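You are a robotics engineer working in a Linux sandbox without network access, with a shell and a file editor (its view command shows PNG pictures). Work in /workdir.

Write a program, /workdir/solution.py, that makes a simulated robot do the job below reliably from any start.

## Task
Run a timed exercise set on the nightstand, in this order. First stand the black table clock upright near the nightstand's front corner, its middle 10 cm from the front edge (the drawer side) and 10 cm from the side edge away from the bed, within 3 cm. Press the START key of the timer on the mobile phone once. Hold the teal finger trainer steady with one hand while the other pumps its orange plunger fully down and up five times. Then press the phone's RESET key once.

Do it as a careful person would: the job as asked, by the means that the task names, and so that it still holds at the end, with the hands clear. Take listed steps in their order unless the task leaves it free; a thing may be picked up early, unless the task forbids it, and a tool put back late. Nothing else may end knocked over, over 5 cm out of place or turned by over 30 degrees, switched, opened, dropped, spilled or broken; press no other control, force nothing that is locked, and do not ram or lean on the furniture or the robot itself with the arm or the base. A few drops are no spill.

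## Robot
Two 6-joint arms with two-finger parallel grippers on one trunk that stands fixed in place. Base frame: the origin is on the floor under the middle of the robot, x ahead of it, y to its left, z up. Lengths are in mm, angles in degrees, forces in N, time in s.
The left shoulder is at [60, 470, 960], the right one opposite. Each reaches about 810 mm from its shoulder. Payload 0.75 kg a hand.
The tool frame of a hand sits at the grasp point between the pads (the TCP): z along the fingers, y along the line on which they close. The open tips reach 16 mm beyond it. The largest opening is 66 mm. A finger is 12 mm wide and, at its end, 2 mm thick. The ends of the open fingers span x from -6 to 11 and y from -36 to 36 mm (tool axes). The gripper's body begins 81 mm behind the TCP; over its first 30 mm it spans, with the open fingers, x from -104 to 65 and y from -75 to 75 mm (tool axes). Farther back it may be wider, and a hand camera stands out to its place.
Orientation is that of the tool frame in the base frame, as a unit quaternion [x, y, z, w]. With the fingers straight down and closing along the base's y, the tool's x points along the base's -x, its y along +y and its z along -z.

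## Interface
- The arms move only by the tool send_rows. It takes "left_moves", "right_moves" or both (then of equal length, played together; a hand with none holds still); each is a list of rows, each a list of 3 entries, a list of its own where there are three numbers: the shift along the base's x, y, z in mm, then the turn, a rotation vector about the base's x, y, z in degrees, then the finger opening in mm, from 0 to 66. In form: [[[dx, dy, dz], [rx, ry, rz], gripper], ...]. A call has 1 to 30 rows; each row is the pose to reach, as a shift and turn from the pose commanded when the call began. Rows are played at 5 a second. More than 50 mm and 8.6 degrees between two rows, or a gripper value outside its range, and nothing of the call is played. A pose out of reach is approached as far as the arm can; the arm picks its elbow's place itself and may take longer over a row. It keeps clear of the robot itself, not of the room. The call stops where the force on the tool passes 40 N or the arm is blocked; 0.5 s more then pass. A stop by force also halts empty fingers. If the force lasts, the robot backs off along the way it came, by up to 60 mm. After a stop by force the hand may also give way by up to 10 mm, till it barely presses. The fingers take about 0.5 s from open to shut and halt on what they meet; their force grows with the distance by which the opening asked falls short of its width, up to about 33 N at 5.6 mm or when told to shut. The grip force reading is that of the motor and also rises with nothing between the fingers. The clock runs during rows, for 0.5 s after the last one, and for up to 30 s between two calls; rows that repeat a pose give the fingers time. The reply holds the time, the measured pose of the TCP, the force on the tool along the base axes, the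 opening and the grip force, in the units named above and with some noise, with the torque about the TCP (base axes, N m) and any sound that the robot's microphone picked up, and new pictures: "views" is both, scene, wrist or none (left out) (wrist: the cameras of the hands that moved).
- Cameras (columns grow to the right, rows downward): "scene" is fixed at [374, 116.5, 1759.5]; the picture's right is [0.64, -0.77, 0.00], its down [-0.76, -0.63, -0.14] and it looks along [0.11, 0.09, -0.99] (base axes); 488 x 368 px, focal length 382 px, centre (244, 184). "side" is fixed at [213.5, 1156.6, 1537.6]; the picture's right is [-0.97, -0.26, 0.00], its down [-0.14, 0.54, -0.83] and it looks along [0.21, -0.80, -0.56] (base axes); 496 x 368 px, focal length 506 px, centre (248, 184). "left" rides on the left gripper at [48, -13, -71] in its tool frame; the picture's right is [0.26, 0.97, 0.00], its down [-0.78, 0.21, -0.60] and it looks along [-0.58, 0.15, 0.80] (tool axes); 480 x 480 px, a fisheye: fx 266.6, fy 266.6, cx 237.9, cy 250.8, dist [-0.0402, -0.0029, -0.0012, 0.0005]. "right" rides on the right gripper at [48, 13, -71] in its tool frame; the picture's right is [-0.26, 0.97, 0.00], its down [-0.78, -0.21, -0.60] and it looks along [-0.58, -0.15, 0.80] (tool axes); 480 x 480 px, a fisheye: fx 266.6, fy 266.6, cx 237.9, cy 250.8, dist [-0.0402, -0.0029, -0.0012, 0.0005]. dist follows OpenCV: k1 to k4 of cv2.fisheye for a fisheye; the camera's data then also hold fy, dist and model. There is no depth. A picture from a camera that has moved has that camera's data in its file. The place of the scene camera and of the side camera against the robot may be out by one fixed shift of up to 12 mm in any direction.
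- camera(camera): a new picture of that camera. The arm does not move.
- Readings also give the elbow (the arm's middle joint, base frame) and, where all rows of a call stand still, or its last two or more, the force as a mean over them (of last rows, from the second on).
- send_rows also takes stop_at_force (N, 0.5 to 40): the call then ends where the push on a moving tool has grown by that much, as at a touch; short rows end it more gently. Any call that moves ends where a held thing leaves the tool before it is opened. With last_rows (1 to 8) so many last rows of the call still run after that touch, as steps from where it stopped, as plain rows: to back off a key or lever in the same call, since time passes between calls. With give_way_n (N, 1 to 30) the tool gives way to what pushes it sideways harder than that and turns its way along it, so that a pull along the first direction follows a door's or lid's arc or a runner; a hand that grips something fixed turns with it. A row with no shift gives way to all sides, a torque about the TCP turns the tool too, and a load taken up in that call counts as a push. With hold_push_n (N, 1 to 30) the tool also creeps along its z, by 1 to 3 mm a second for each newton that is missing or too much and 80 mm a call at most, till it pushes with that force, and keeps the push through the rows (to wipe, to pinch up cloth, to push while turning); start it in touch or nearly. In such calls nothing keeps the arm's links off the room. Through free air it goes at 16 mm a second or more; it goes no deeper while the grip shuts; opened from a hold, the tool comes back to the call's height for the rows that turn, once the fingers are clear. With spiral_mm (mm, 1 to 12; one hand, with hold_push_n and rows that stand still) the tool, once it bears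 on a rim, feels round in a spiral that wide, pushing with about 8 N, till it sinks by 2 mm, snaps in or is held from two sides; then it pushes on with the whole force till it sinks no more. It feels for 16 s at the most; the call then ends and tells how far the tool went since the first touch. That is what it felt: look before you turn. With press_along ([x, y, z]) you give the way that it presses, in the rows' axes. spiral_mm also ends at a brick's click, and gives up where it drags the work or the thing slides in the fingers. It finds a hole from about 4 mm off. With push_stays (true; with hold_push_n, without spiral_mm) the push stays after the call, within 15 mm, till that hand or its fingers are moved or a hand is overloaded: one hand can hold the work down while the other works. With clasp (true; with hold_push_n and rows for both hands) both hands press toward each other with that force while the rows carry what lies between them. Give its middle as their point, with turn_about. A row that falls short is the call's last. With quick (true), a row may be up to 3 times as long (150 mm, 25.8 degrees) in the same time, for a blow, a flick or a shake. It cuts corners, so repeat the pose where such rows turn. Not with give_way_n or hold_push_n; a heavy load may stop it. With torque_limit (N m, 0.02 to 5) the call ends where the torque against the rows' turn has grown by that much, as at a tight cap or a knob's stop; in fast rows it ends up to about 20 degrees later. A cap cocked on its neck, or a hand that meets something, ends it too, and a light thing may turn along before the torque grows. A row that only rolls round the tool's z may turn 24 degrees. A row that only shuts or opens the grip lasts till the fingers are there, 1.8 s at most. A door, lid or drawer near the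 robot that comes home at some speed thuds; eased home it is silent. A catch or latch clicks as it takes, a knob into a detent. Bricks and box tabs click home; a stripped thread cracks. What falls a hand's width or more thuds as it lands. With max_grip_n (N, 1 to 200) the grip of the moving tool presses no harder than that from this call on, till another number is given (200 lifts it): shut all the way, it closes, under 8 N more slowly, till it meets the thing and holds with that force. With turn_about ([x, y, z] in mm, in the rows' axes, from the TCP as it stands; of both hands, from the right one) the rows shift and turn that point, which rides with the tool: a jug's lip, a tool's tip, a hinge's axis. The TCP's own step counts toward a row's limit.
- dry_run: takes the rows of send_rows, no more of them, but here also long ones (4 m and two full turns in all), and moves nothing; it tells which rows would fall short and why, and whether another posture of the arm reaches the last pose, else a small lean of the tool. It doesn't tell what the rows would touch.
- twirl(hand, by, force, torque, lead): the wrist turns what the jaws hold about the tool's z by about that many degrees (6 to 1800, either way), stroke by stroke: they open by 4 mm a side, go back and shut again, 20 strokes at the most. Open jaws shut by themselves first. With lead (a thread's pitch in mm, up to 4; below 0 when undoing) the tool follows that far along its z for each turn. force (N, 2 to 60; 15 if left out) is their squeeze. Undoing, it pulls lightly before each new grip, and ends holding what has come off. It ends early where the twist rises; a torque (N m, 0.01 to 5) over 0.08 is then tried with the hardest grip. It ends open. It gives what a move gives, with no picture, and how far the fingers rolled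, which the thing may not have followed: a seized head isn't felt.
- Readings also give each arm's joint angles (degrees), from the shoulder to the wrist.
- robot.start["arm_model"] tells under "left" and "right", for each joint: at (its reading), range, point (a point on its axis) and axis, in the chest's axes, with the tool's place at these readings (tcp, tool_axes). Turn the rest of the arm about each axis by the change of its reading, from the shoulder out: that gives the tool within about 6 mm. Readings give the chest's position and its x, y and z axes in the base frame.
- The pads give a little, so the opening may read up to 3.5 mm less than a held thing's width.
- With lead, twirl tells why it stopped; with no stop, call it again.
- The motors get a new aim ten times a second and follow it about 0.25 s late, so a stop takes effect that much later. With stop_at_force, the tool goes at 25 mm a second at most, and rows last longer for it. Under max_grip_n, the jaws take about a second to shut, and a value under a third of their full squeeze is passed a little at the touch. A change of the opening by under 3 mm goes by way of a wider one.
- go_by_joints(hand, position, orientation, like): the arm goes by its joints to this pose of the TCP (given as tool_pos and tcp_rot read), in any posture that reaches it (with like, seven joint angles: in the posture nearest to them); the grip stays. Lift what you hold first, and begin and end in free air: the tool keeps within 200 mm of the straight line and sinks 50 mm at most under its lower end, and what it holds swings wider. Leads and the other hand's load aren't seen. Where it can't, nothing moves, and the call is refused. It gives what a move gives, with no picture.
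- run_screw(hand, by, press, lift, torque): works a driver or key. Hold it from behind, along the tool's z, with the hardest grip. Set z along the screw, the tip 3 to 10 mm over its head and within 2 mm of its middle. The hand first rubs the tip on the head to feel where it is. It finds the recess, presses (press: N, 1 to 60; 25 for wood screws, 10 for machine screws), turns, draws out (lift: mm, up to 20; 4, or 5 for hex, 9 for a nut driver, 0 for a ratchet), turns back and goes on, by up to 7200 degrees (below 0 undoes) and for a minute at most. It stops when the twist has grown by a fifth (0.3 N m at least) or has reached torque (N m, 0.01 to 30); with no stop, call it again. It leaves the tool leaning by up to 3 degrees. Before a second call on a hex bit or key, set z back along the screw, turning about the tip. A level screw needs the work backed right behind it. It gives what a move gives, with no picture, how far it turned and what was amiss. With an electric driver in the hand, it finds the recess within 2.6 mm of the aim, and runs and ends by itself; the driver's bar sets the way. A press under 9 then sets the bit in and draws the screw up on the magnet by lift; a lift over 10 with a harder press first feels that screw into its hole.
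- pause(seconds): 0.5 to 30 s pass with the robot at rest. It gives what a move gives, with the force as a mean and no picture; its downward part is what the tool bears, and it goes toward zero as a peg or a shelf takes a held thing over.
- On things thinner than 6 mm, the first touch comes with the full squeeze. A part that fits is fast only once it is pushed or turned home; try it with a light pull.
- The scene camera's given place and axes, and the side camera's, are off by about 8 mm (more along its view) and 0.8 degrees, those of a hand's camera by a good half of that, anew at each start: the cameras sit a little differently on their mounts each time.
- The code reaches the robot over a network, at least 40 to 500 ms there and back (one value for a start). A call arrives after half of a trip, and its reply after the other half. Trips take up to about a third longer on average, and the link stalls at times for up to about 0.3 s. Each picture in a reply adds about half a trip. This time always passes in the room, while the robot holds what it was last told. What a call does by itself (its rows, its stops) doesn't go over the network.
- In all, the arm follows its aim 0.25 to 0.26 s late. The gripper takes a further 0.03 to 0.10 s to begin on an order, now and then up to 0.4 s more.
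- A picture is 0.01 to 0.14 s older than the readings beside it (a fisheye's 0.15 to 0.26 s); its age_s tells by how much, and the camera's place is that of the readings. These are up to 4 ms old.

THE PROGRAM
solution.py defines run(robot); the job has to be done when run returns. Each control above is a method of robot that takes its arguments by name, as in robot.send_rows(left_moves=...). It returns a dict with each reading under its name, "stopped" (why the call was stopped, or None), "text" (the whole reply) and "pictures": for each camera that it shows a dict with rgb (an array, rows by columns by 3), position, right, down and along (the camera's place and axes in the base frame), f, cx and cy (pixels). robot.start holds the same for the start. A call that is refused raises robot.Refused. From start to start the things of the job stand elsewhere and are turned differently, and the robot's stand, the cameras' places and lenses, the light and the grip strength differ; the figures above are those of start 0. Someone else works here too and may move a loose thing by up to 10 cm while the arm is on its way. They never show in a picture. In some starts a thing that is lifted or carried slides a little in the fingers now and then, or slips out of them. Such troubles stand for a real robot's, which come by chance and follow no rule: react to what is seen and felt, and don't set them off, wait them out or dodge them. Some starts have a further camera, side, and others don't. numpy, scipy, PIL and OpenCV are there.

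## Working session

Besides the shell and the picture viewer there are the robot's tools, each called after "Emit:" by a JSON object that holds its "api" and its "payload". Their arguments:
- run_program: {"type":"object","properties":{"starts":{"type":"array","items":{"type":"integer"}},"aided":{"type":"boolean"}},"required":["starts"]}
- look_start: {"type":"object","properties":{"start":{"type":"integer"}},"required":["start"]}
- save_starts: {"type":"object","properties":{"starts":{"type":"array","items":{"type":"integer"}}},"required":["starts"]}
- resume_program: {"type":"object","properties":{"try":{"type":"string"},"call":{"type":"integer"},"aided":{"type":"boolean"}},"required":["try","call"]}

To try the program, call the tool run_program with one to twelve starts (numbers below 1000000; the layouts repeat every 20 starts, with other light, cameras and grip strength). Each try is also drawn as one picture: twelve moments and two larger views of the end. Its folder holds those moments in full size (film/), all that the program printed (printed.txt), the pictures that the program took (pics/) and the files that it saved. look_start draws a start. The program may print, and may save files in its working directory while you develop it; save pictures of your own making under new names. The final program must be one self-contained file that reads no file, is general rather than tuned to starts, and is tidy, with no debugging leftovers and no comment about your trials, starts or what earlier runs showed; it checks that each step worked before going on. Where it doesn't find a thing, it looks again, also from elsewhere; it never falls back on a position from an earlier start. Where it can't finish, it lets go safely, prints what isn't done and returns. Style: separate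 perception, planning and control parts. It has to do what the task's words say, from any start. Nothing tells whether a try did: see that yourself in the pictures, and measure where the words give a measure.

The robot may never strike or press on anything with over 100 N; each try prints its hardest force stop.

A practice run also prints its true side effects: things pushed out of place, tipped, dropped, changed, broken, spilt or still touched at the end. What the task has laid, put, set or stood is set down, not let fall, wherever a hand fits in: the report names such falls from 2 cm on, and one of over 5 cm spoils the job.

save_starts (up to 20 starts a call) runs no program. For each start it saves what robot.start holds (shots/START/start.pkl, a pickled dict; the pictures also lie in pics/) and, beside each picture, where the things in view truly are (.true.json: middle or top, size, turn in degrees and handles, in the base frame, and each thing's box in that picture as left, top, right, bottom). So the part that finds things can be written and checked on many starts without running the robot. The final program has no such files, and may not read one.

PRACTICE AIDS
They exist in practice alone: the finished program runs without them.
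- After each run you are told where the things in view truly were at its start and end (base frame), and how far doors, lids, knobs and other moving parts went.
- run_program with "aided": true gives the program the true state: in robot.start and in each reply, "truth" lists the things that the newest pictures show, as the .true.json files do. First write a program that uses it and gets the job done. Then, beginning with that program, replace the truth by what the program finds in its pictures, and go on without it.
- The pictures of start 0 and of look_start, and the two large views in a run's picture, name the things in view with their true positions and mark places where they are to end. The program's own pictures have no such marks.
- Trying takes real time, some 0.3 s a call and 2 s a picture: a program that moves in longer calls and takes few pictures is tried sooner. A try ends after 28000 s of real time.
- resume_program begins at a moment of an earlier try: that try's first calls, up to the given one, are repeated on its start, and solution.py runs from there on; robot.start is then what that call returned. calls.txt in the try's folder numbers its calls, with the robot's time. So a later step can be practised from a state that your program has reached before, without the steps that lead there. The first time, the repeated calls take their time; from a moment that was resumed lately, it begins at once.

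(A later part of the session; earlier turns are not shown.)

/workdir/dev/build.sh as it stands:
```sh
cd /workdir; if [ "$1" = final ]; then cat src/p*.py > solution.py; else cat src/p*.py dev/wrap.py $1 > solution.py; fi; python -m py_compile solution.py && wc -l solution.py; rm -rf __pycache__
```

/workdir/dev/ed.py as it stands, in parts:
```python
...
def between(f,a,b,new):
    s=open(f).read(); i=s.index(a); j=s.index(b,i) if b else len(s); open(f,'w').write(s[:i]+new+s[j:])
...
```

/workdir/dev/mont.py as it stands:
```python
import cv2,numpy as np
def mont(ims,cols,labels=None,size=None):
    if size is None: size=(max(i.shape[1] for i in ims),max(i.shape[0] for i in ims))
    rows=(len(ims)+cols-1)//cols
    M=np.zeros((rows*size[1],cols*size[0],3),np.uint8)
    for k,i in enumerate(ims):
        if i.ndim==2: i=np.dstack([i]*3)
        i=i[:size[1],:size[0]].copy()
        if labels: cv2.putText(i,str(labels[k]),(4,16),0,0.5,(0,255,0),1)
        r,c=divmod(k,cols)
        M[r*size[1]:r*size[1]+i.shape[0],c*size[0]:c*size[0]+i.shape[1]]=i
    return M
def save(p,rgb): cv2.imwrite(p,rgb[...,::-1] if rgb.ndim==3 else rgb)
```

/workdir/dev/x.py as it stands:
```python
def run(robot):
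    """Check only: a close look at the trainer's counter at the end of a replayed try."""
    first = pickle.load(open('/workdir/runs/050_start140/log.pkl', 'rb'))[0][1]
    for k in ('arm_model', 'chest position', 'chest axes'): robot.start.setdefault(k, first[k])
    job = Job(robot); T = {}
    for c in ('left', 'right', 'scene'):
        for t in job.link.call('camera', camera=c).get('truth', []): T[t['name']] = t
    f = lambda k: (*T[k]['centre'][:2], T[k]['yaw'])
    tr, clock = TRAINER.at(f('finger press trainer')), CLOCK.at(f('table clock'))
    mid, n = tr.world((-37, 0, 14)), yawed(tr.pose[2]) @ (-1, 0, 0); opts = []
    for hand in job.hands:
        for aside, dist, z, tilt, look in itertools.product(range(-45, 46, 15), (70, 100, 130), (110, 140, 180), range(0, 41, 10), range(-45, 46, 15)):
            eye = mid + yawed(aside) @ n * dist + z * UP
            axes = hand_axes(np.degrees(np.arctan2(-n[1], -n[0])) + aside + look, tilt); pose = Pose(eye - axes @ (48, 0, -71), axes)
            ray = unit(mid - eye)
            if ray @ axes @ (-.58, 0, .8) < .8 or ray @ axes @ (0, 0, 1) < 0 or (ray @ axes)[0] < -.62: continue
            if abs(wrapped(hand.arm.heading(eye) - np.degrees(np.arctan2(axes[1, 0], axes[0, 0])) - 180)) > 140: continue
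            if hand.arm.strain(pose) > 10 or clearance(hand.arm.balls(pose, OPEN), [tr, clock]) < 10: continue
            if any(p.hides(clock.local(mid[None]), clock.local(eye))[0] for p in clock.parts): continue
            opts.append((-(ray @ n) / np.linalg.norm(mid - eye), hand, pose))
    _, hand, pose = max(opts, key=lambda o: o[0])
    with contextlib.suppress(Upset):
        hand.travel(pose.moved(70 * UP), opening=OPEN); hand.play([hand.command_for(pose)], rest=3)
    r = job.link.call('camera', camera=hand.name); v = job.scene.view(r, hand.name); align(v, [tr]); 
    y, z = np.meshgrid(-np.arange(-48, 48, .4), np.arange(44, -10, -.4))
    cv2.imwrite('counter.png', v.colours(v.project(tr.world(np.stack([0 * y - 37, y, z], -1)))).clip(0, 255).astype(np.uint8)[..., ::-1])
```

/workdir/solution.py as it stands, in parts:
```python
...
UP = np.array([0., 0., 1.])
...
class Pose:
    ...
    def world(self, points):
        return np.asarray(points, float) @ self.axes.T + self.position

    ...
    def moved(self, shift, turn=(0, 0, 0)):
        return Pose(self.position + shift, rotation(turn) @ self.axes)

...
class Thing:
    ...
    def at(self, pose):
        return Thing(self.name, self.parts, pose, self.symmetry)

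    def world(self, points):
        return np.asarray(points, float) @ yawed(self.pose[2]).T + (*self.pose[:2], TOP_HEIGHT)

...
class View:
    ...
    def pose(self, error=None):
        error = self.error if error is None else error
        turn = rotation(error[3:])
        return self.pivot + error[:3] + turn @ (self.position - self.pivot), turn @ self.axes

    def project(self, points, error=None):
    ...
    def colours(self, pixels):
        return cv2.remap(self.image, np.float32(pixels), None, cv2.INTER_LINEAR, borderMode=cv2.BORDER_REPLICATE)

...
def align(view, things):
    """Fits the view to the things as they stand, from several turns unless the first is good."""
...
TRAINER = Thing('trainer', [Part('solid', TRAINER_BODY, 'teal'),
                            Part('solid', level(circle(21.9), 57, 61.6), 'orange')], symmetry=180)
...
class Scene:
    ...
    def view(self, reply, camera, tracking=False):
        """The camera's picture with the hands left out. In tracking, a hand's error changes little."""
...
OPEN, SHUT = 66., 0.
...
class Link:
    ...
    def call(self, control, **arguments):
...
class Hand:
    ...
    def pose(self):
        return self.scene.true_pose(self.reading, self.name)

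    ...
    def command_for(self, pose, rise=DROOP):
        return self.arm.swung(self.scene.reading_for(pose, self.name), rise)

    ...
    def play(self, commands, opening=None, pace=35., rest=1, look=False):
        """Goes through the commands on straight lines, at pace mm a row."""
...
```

View /workdir/dev/a.png

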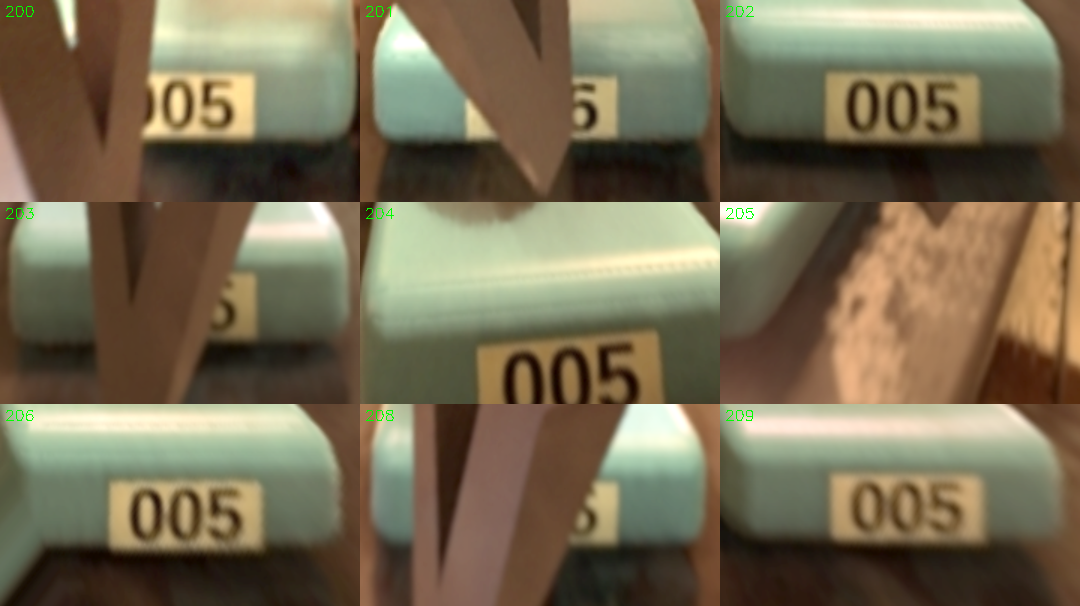

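View /workdir/runs/057_start205/film.png

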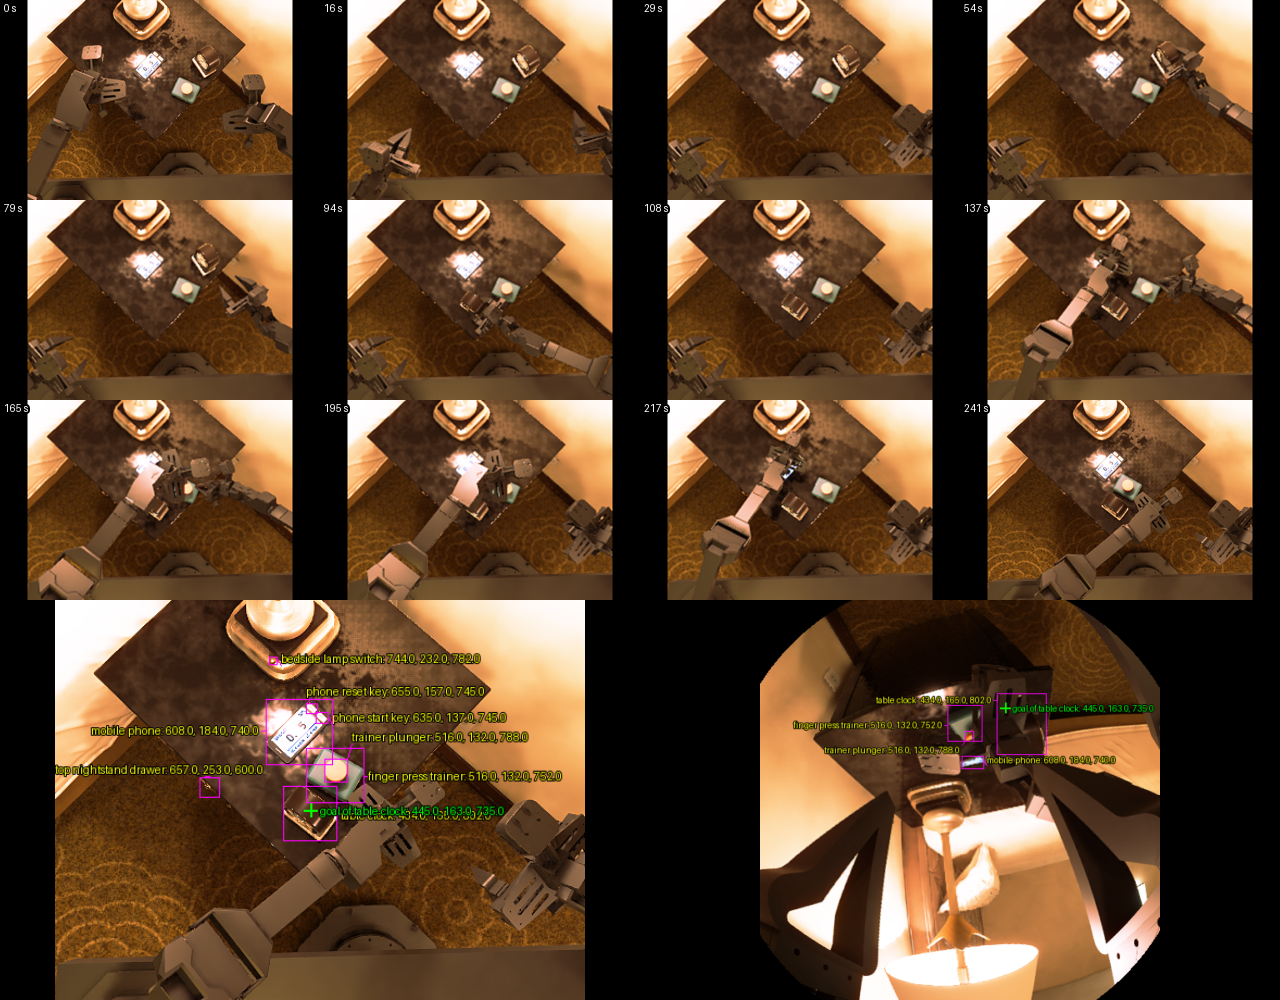

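```bash
cd /workdir; python - <<'E'
import sys; sys.path.insert(0,'dev'); from ed import *
between('dev/x.py', "    r = job.link.call('camera', camera=hand.name); v", None, '''    ims = []
    for opening, shift, turn in ((OPEN, 0, 0), (SHUT, 0, 0), (SHUT, 25, 0), (30., 25, 20), (30., 25, -20)):
        with contextlib.suppress(Upset):
            hand.play([hand.command_for(pose.moved(shift * UP, (0, 0, turn)))], opening=opening, rest=4)
        r = job.link.call('camera', camera=hand.name)
        for t in r.get('truth', []): T[t['name']] = t
        tr = TRAINER.at(f('finger press trainer')); v = job.scene.view(r, hand.name); align(v, [tr])
        y, z = np.meshgrid(-np.arange(-48, 48, .4), np.arange(44, -10, -.4))
        ims.append(v.colours(v.project(tr.world(np.stack([0 * y - 37, y, z], -1)))).clip(0, 255).astype(np.uint8)[..., ::-1])
    cv2.imwrite('counter.png', np.hstack(ims))
''')
E
sh dev/build.sh dev/x.py
```

```text
1401 solution.py
```

Emit:
{"api": "resume_program", "payload": {"try": "051_start208", "call": 105, "aided": true}}

```text
start 208: the program ran to its end; ended at 239 s after 16 calls; force stops 0; side effects: none; picture: runs/061_start208/film.png
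truly, at the start (base frame, mm): table clock middle [537.0, -34.0, 802.0], turned -149.0 degrees; nightstand top top [523.0, 297.0, 735.0], turned -135.0 degrees; phone start key middle [565.0, 137.0, 745.0], slid to -0.0 (shut 0.0, open 1.0); finger press trainer middle [460.0, 62.0, 752.0], turned -76.0 degrees; trainer plunger middle [460.0, 62.0, 788.0], slid to -0.0 (shut 0.0, open 15.0); phone reset key middle [584.0, 157.0, 745.0], slid to -0.0 (shut 0.0, open 1.0); mobile phone middle [537.0, 184.0, 740.0], turned -45.0 degrees; bedside lamp switch middle [673.0, 232.0, 782.0], slid to -0.0 (shut 0.0, open 4.0); bedside lamp middle [764.0, 212.0, 1132.0], turned -135.0 degrees; top nightstand drawer middle [586.0, 253.0, 600.0], slid to 0.0 (shut 0.0, open 330.0)
truly, at the end (base frame, mm): table clock middle [363.0, 164.0, 802.0], turned -136.0 degrees; nightstand top top [523.0, 297.0, 735.0], turned -135.0 degrees; phone start key middle [564.0, 137.0, 745.0], slid to -0.0 (shut 0.0, open 1.0); finger press trainer middle [460.0, 62.0, 752.0], turned -76.0 degrees; trainer plunger middle [460.0, 62.0, 788.0], slid to -0.0 (shut 0.0, open 15.0); phone reset key middle [584.0, 156.0, 745.0], slid to -0.0 (shut 0.0, open 1.0); mobile phone middle [537.0, 184.0, 740.0], turned -45.0 degrees; bedside lamp switch middle [673.0, 232.0, 782.0], slid to -0.0 (shut 0.0, open 4.0); top nightstand drawer middle [586.0, 253.0, 600.0], slid to 0.0 (shut 0.0, open 330.0); bedside lamp middle [764.0, 212.0, 1132.0], turned -135.0 degrees
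truly, parts that move: phone start key slides from 0 (shut) to 1 (open) mm: -0 at the start, -0 to -0 on the way, -0 at the end; trainer plunger slides from 0 (shut) to 15 (open) mm: -0 at the start, -0 to -0 on the way, -0 at the end; phone reset key slides from 0 (shut) to 1 (open) mm: -0 at the start, -0 to -0 on the way, -0 at the end; bedside lamp switch slides from 0 (shut) to 4 (open) mm: -0 at the start, -0 to -0 on the way, -0 at the end; top nightstand drawer slides from 0 (shut) to 330 (open) mm: 0 at the start, 0 to 0 on the way, 0 at the end
```

Emit:
{"api": "resume_program", "payload": {"try": "051_start205", "call": 129, "aided": true}}

```text
start 205: the program ran to its end; ended at 252 s after 16 calls; force stops 0; side effects: none; picture: runs/062_start205/film.png
truly, at the start (base frame, mm): table clock middle [605.0, -39.0, 802.0], turned -149.0 degrees; nightstand top top [594.0, 297.0, 735.0], turned -135.0 degrees; phone start key middle [635.0, 137.0, 745.0], slid to -0.0 (shut 0.0, open 1.0); finger press trainer middle [499.0, 42.0, 752.0], turned -27.0 degrees; trainer plunger middle [499.0, 42.0, 788.0], slid to -0.0 (shut 0.0, open 15.0); phone reset key middle [655.0, 157.0, 745.0], slid to -0.0 (shut 0.0, open 1.0); mobile phone middle [608.0, 184.0, 740.0], turned -45.0 degrees; bedside lamp switch middle [744.0, 232.0, 782.0], slid to -0.0 (shut 0.0, open 4.0); bedside lamp middle [834.0, 212.0, 1132.0], turned -135.0 degrees
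truly, at the end (base frame, mm): table clock middle [434.0, 165.0, 802.0], turned -129.0 degrees; nightstand top top [594.0, 297.0, 735.0], turned -135.0 degrees; phone start key middle [635.0, 137.0, 745.0], slid to -0.0 (shut 0.0, open 1.0); finger press trainer middle [516.0, 132.0, 752.0], turned -32.0 degrees; trainer plunger middle [516.0, 132.0, 788.0], slid to -0.0 (shut 0.0, open 15.0); phone reset key middle [655.0, 157.0, 745.0], slid to -0.0 (shut 0.0, open 1.0); mobile phone middle [608.0, 184.0, 740.0], turned -45.0 degrees; top nightstand drawer middle [657.0, 253.0, 600.0], slid to 0.0 (shut 0.0, open 330.0); bedside lamp switch middle [744.0, 232.0, 782.0], slid to -0.0 (shut 0.0, open 4.0)
truly, parts that move: phone start key slides from 0 (shut) to 1 (open) mm: -0 at the start, -0 to -0 on the way, -0 at the end; trainer plunger slides from 0 (shut) to 15 (open) mm: -0 at the start, -0 to -0 on the way, -0 at the end; phone reset key slides from 0 (shut) to 1 (open) mm: -0 at the start, -0 to -0 on the way, -0 at the end; bedside lamp switch slides from 0 (shut) to 4 (open) mm: -0 at the start, -0 to -0 on the way, -0 at the end; top nightstand drawer slides from 0 (shut) to 330 (open) mm: 0 at the start, 0 to 0 on the way, 0 at the end
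```

Emit:
{"api": "resume_program", "payload": {"try": "051_start203", "call": 106, "aided": true}}

```text
start 203: the program ran to its end; ended at 219 s after 16 calls; force stops 0; side effects: none; picture: runs/063_start203/film.png
truly, at the start (base frame, mm): table clock middle [560.0, -72.0, 802.0], turned -149.0 degrees; nightstand top top [523.0, 226.0, 735.0], turned -135.0 degrees; phone start key middle [565.0, 66.0, 745.0], slid to -0.0 (shut 0.0, open 1.0); finger press trainer middle [463.0, 1.0, 752.0], turned 120.0 degrees; trainer plunger middle [463.0, 1.0, 788.0], slid to -0.0 (shut 0.0, open 15.0); phone reset key middle [584.0, 86.0, 745.0], slid to -0.0 (shut 0.0, open 1.0); mobile phone middle [537.0, 113.0, 740.0], turned -45.0 degrees; bedside lamp switch middle [673.0, 161.0, 782.0], slid to -0.0 (shut 0.0, open 4.0)
truly, at the end (base frame, mm): table clock middle [367.0, 102.0, 802.0], turned -146.0 degrees; nightstand top top [523.0, 226.0, 735.0], turned -135.0 degrees; phone start key middle [564.0, 66.0, 745.0], slid to -0.0 (shut 0.0, open 1.0); finger press trainer middle [463.0, 1.0, 752.0], turned 120.0 degrees; trainer plunger middle [463.0, 1.0, 788.0], slid to -0.0 (shut 0.0, open 15.0); phone reset key middle [584.0, 86.0, 745.0], slid to -0.0 (shut 0.0, open 1.0); mobile phone middle [537.0, 113.0, 740.0], turned -45.0 degrees; bedside lamp switch middle [673.0, 161.0, 782.0], slid to -0.0 (shut 0.0, open 4.0); top nightstand drawer middle [586.0, 182.0, 600.0], slid to 0.0 (shut 0.0, open 330.0); bedside lamp middle [764.0, 142.0, 1132.0], turned -135.0 degrees
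truly, parts that move: phone start key slides from 0 (shut) to 1 (open) mm: -0 at the start, -0 to -0 on the way, -0 at the end; trainer plunger slides from 0 (shut) to 15 (open) mm: -0 at the start, -0 to -0 on the way, -0 at the end; phone reset key slides from 0 (shut) to 1 (open) mm: -0 at the start, -0 to -0 on the way, -0 at the end; bedside lamp switch slides from 0 (shut) to 4 (open) mm: -0 at the start, -0 to -0 on the way, -0 at the end; top nightstand drawer slides from 0 (shut) to 330 (open) mm: 0 at the start, 0 to 0 on the way, 0 at the end
```

Emit:
{"api": "resume_program", "payload": {"try": "051_start201", "call": 114, "aided": true}}

```text
start 201: the program ran to its end; ended at 222 s after 16 calls; force stops 0; side effects: none; picture: runs/064_start201/film.png
truly, at the start (base frame, mm): table clock middle [551.0, 15.0, 802.0], turned -149.0 degrees; nightstand top top [523.0, 297.0, 735.0], turned -135.0 degrees; phone start key middle [565.0, 137.0, 745.0], slid to -0.0 (shut 0.0, open 1.0); finger press trainer middle [433.0, 47.0, 752.0], turned -131.0 degrees; trainer plunger middle [433.0, 47.0, 788.0], slid to -0.0 (shut 0.0, open 15.0); phone reset key middle [584.0, 157.0, 745.0], slid to -0.0 (shut 0.0, open 1.0); mobile phone middle [537.0, 184.0, 740.0], turned -45.0 degrees; bedside lamp switch middle [673.0, 232.0, 782.0], slid to -0.0 (shut 0.0, open 4.0); bedside lamp middle [764.0, 212.0, 1132.0], turned -135.0 degrees
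truly, at the end (base frame, mm): table clock middle [366.0, 165.0, 802.0], turned -135.0 degrees; nightstand top top [523.0, 297.0, 735.0], turned -135.0 degrees; phone start key middle [564.0, 137.0, 745.0], slid to -0.0 (shut 0.0, open 1.0); finger press trainer middle [433.0, 47.0, 752.0], turned -131.0 degrees; trainer plunger middle [433.0, 47.0, 788.0], slid to -0.0 (shut 0.0, open 15.0); phone reset key middle [584.0, 157.0, 745.0], slid to -0.0 (shut 0.0, open 1.0); mobile phone middle [537.0, 184.0, 740.0], turned -45.0 degrees; bedside lamp switch middle [673.0, 232.0, 782.0], slid to -0.0 (shut 0.0, open 4.0); top nightstand drawer middle [586.0, 253.0, 600.0], slid to 0.0 (shut 0.0, open 330.0); bedside lamp middle [764.0, 212.0, 1132.0], turned -135.0 degrees
truly, parts that move: phone start key slides from 0 (shut) to 1 (open) mm: -0 at the start, -0 to 1 on the way, -0 at the end; trainer plunger slides from 0 (shut) to 15 (open) mm: -0 at the start, -0 to 15 on the way, -0 at the end; phone reset key slides from 0 (shut) to 1 (open) mm: -0 at the start, -0 to 1 on the way, -0 at the end; bedside lamp switch slides from 0 (shut) to 4 (open) mm: -0 at the start, -0 to -0 on the way, -0 at the end; top nightstand drawer slides from 0 (shut) to 330 (open) mm: 0 at the start, 0 to 0 on the way, 0 at the end
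```

```bash
cd /workdir; sh dev/build.sh final; cmp solution.py runs/051_start200/solution.py && echo "final restored, identical to the file that was tried"; python - <<'E'
import sys,glob; sys.path.insert(0,'dev')
from mont import *
ims=[];lab=[]
for d in sorted(glob.glob('runs/06[1-9]*')):
    im=cv2.imread(d+'/counter.png')
    if im is None: print('no picture',d); continue
    im=im[...,::-1].astype(float); ims.append((255*((im-im.min())/(np.percentile(im,99.5)-im.min())).clip(0,1)**.7).astype(np.uint8)); lab.append(d.split('start')[1])
save('dev/a.png',mont(ims,1,lab))
E
```

```text
1334 solution.py
final restored, identical to the file that was tried
```

View /workdir/dev/a.png

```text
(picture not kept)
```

```bash
cd /workdir; python - <<'E'
import sys; sys.path.insert(0,'dev'); from ed import *
sub('dev/x.py', "(70, 100, 130), (110, 140, 180)", "(190, 220), (170, 200)")
E
sh dev/build.sh dev/x.py
```

```text
1401 solution.py
```

Emit:
{"api": "resume_program", "payload": {"try": "051_start205", "call": 129, "aided": true}}

```text
start 205: the program ran to its end; ended at 251 s after 16 calls; force stops 0; side effects: none; picture: runs/065_start205/film.png
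truly, at the start (base frame, mm): table clock middle [605.0, -39.0, 802.0], turned -149.0 degrees; nightstand top top [594.0, 297.0, 735.0], turned -135.0 degrees; phone start key middle [635.0, 137.0, 745.0], slid to -0.0 (shut 0.0, open 1.0); finger press trainer middle [499.0, 42.0, 752.0], turned -27.0 degrees; trainer plunger middle [499.0, 42.0, 788.0], slid to -0.0 (shut 0.0, open 15.0); phone reset key middle [655.0, 157.0, 745.0], slid to -0.0 (shut 0.0, open 1.0); mobile phone middle [608.0, 184.0, 740.0], turned -45.0 degrees; bedside lamp switch middle [744.0, 232.0, 782.0], slid to -0.0 (shut 0.0, open 4.0); bedside lamp middle [834.0, 212.0, 1132.0], turned -135.0 degrees
truly, at the end (base frame, mm): table clock middle [434.0, 165.0, 802.0], turned -129.0 degrees; nightstand top top [594.0, 297.0, 735.0], turned -135.0 degrees; phone start key middle [635.0, 137.0, 745.0], slid to -0.0 (shut 0.0, open 1.0); finger press trainer middle [498.0, 42.0, 752.0], turned -27.0 degrees; trainer plunger middle [498.0, 42.0, 788.0], slid to -0.0 (shut 0.0, open 15.0); phone reset key middle [655.0, 157.0, 745.0], slid to -0.0 (shut 0.0, open 1.0); mobile phone middle [608.0, 184.0, 740.0], turned -45.0 degrees
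truly, parts that move: phone start key slides from 0 (shut) to 1 (open) mm: -0 at the start, -0 to -0 on the way, -0 at the end; trainer plunger slides from 0 (shut) to 15 (open) mm: -0 at the start, -0 to -0 on the way, -0 at the end; phone reset key slides from 0 (shut) to 1 (open) mm: -0 at the start, -0 to -0 on the way, -0 at the end; bedside lamp switch slides from 0 (shut) to 4 (open) mm: -0 at the start, -0 to -0 on the way, -0 at the end
```

```bash
cd /workdir; sh dev/build.sh final; cmp solution.py runs/051_start200/solution.py && echo "final restored, identical to the file that was tried"; echo "leftovers:"; grep -n -i "truth\|pickle\|open(\|imwrite\|debug\|trial\|TODO" solution.py; grep -n "print(" solution.py; d=$(ls -d runs/06* | tail -1); echo $d; cat $d/printed.txt; python - <<E
import cv2,numpy as np
im=cv2.imread('$d/counter.png').astype(float)
cv2.imwrite('dev/a.png',(255*((im-im.min())/(np.percentile(im,99.5)-im.min())).clip(0,1)**.7).astype(np.uint8))
goal={200:(410,127),201:(375,163),202:(375,163),203:(375,92),204:(375,163),205:(445,163),206:(339,198),207:(375,163),208:(375,163),209:(410,127)}
end={200:(401,133),201:(366,165),202:(367,165),203:(367,102),204:(365,170),205:(434,165),206:(335,210),207:(366,169),208:(363,164),209:(400,133)}
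print('true clock miss, mm:',{k:round(float(np.hypot(*np.subtract(goal[k],end[k]))),1) for k in goal})
E
```

```text
1334 solution.py
final restored, identical to the file that was tried
leftovers:
1307:                print(f'Setback: {upset}.')
1330:            print(f'Stopped: {reason}. Not done: {"; ".join(steps)}. Strokes made: {self.strokes} of {STROKES}.')
runs/065_start205
true clock miss, mm: {200: 10.8, 201: 9.2, 202: 8.2, 203: 12.8, 204: 12.2, 205: 11.2, 206: 12.6, 207: 10.8, 208: 12.0, 209: 11.7}
```

View /workdir/dev/a.png

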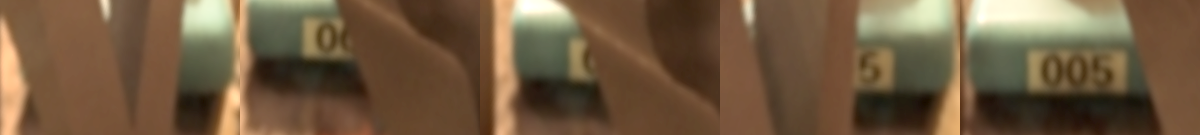

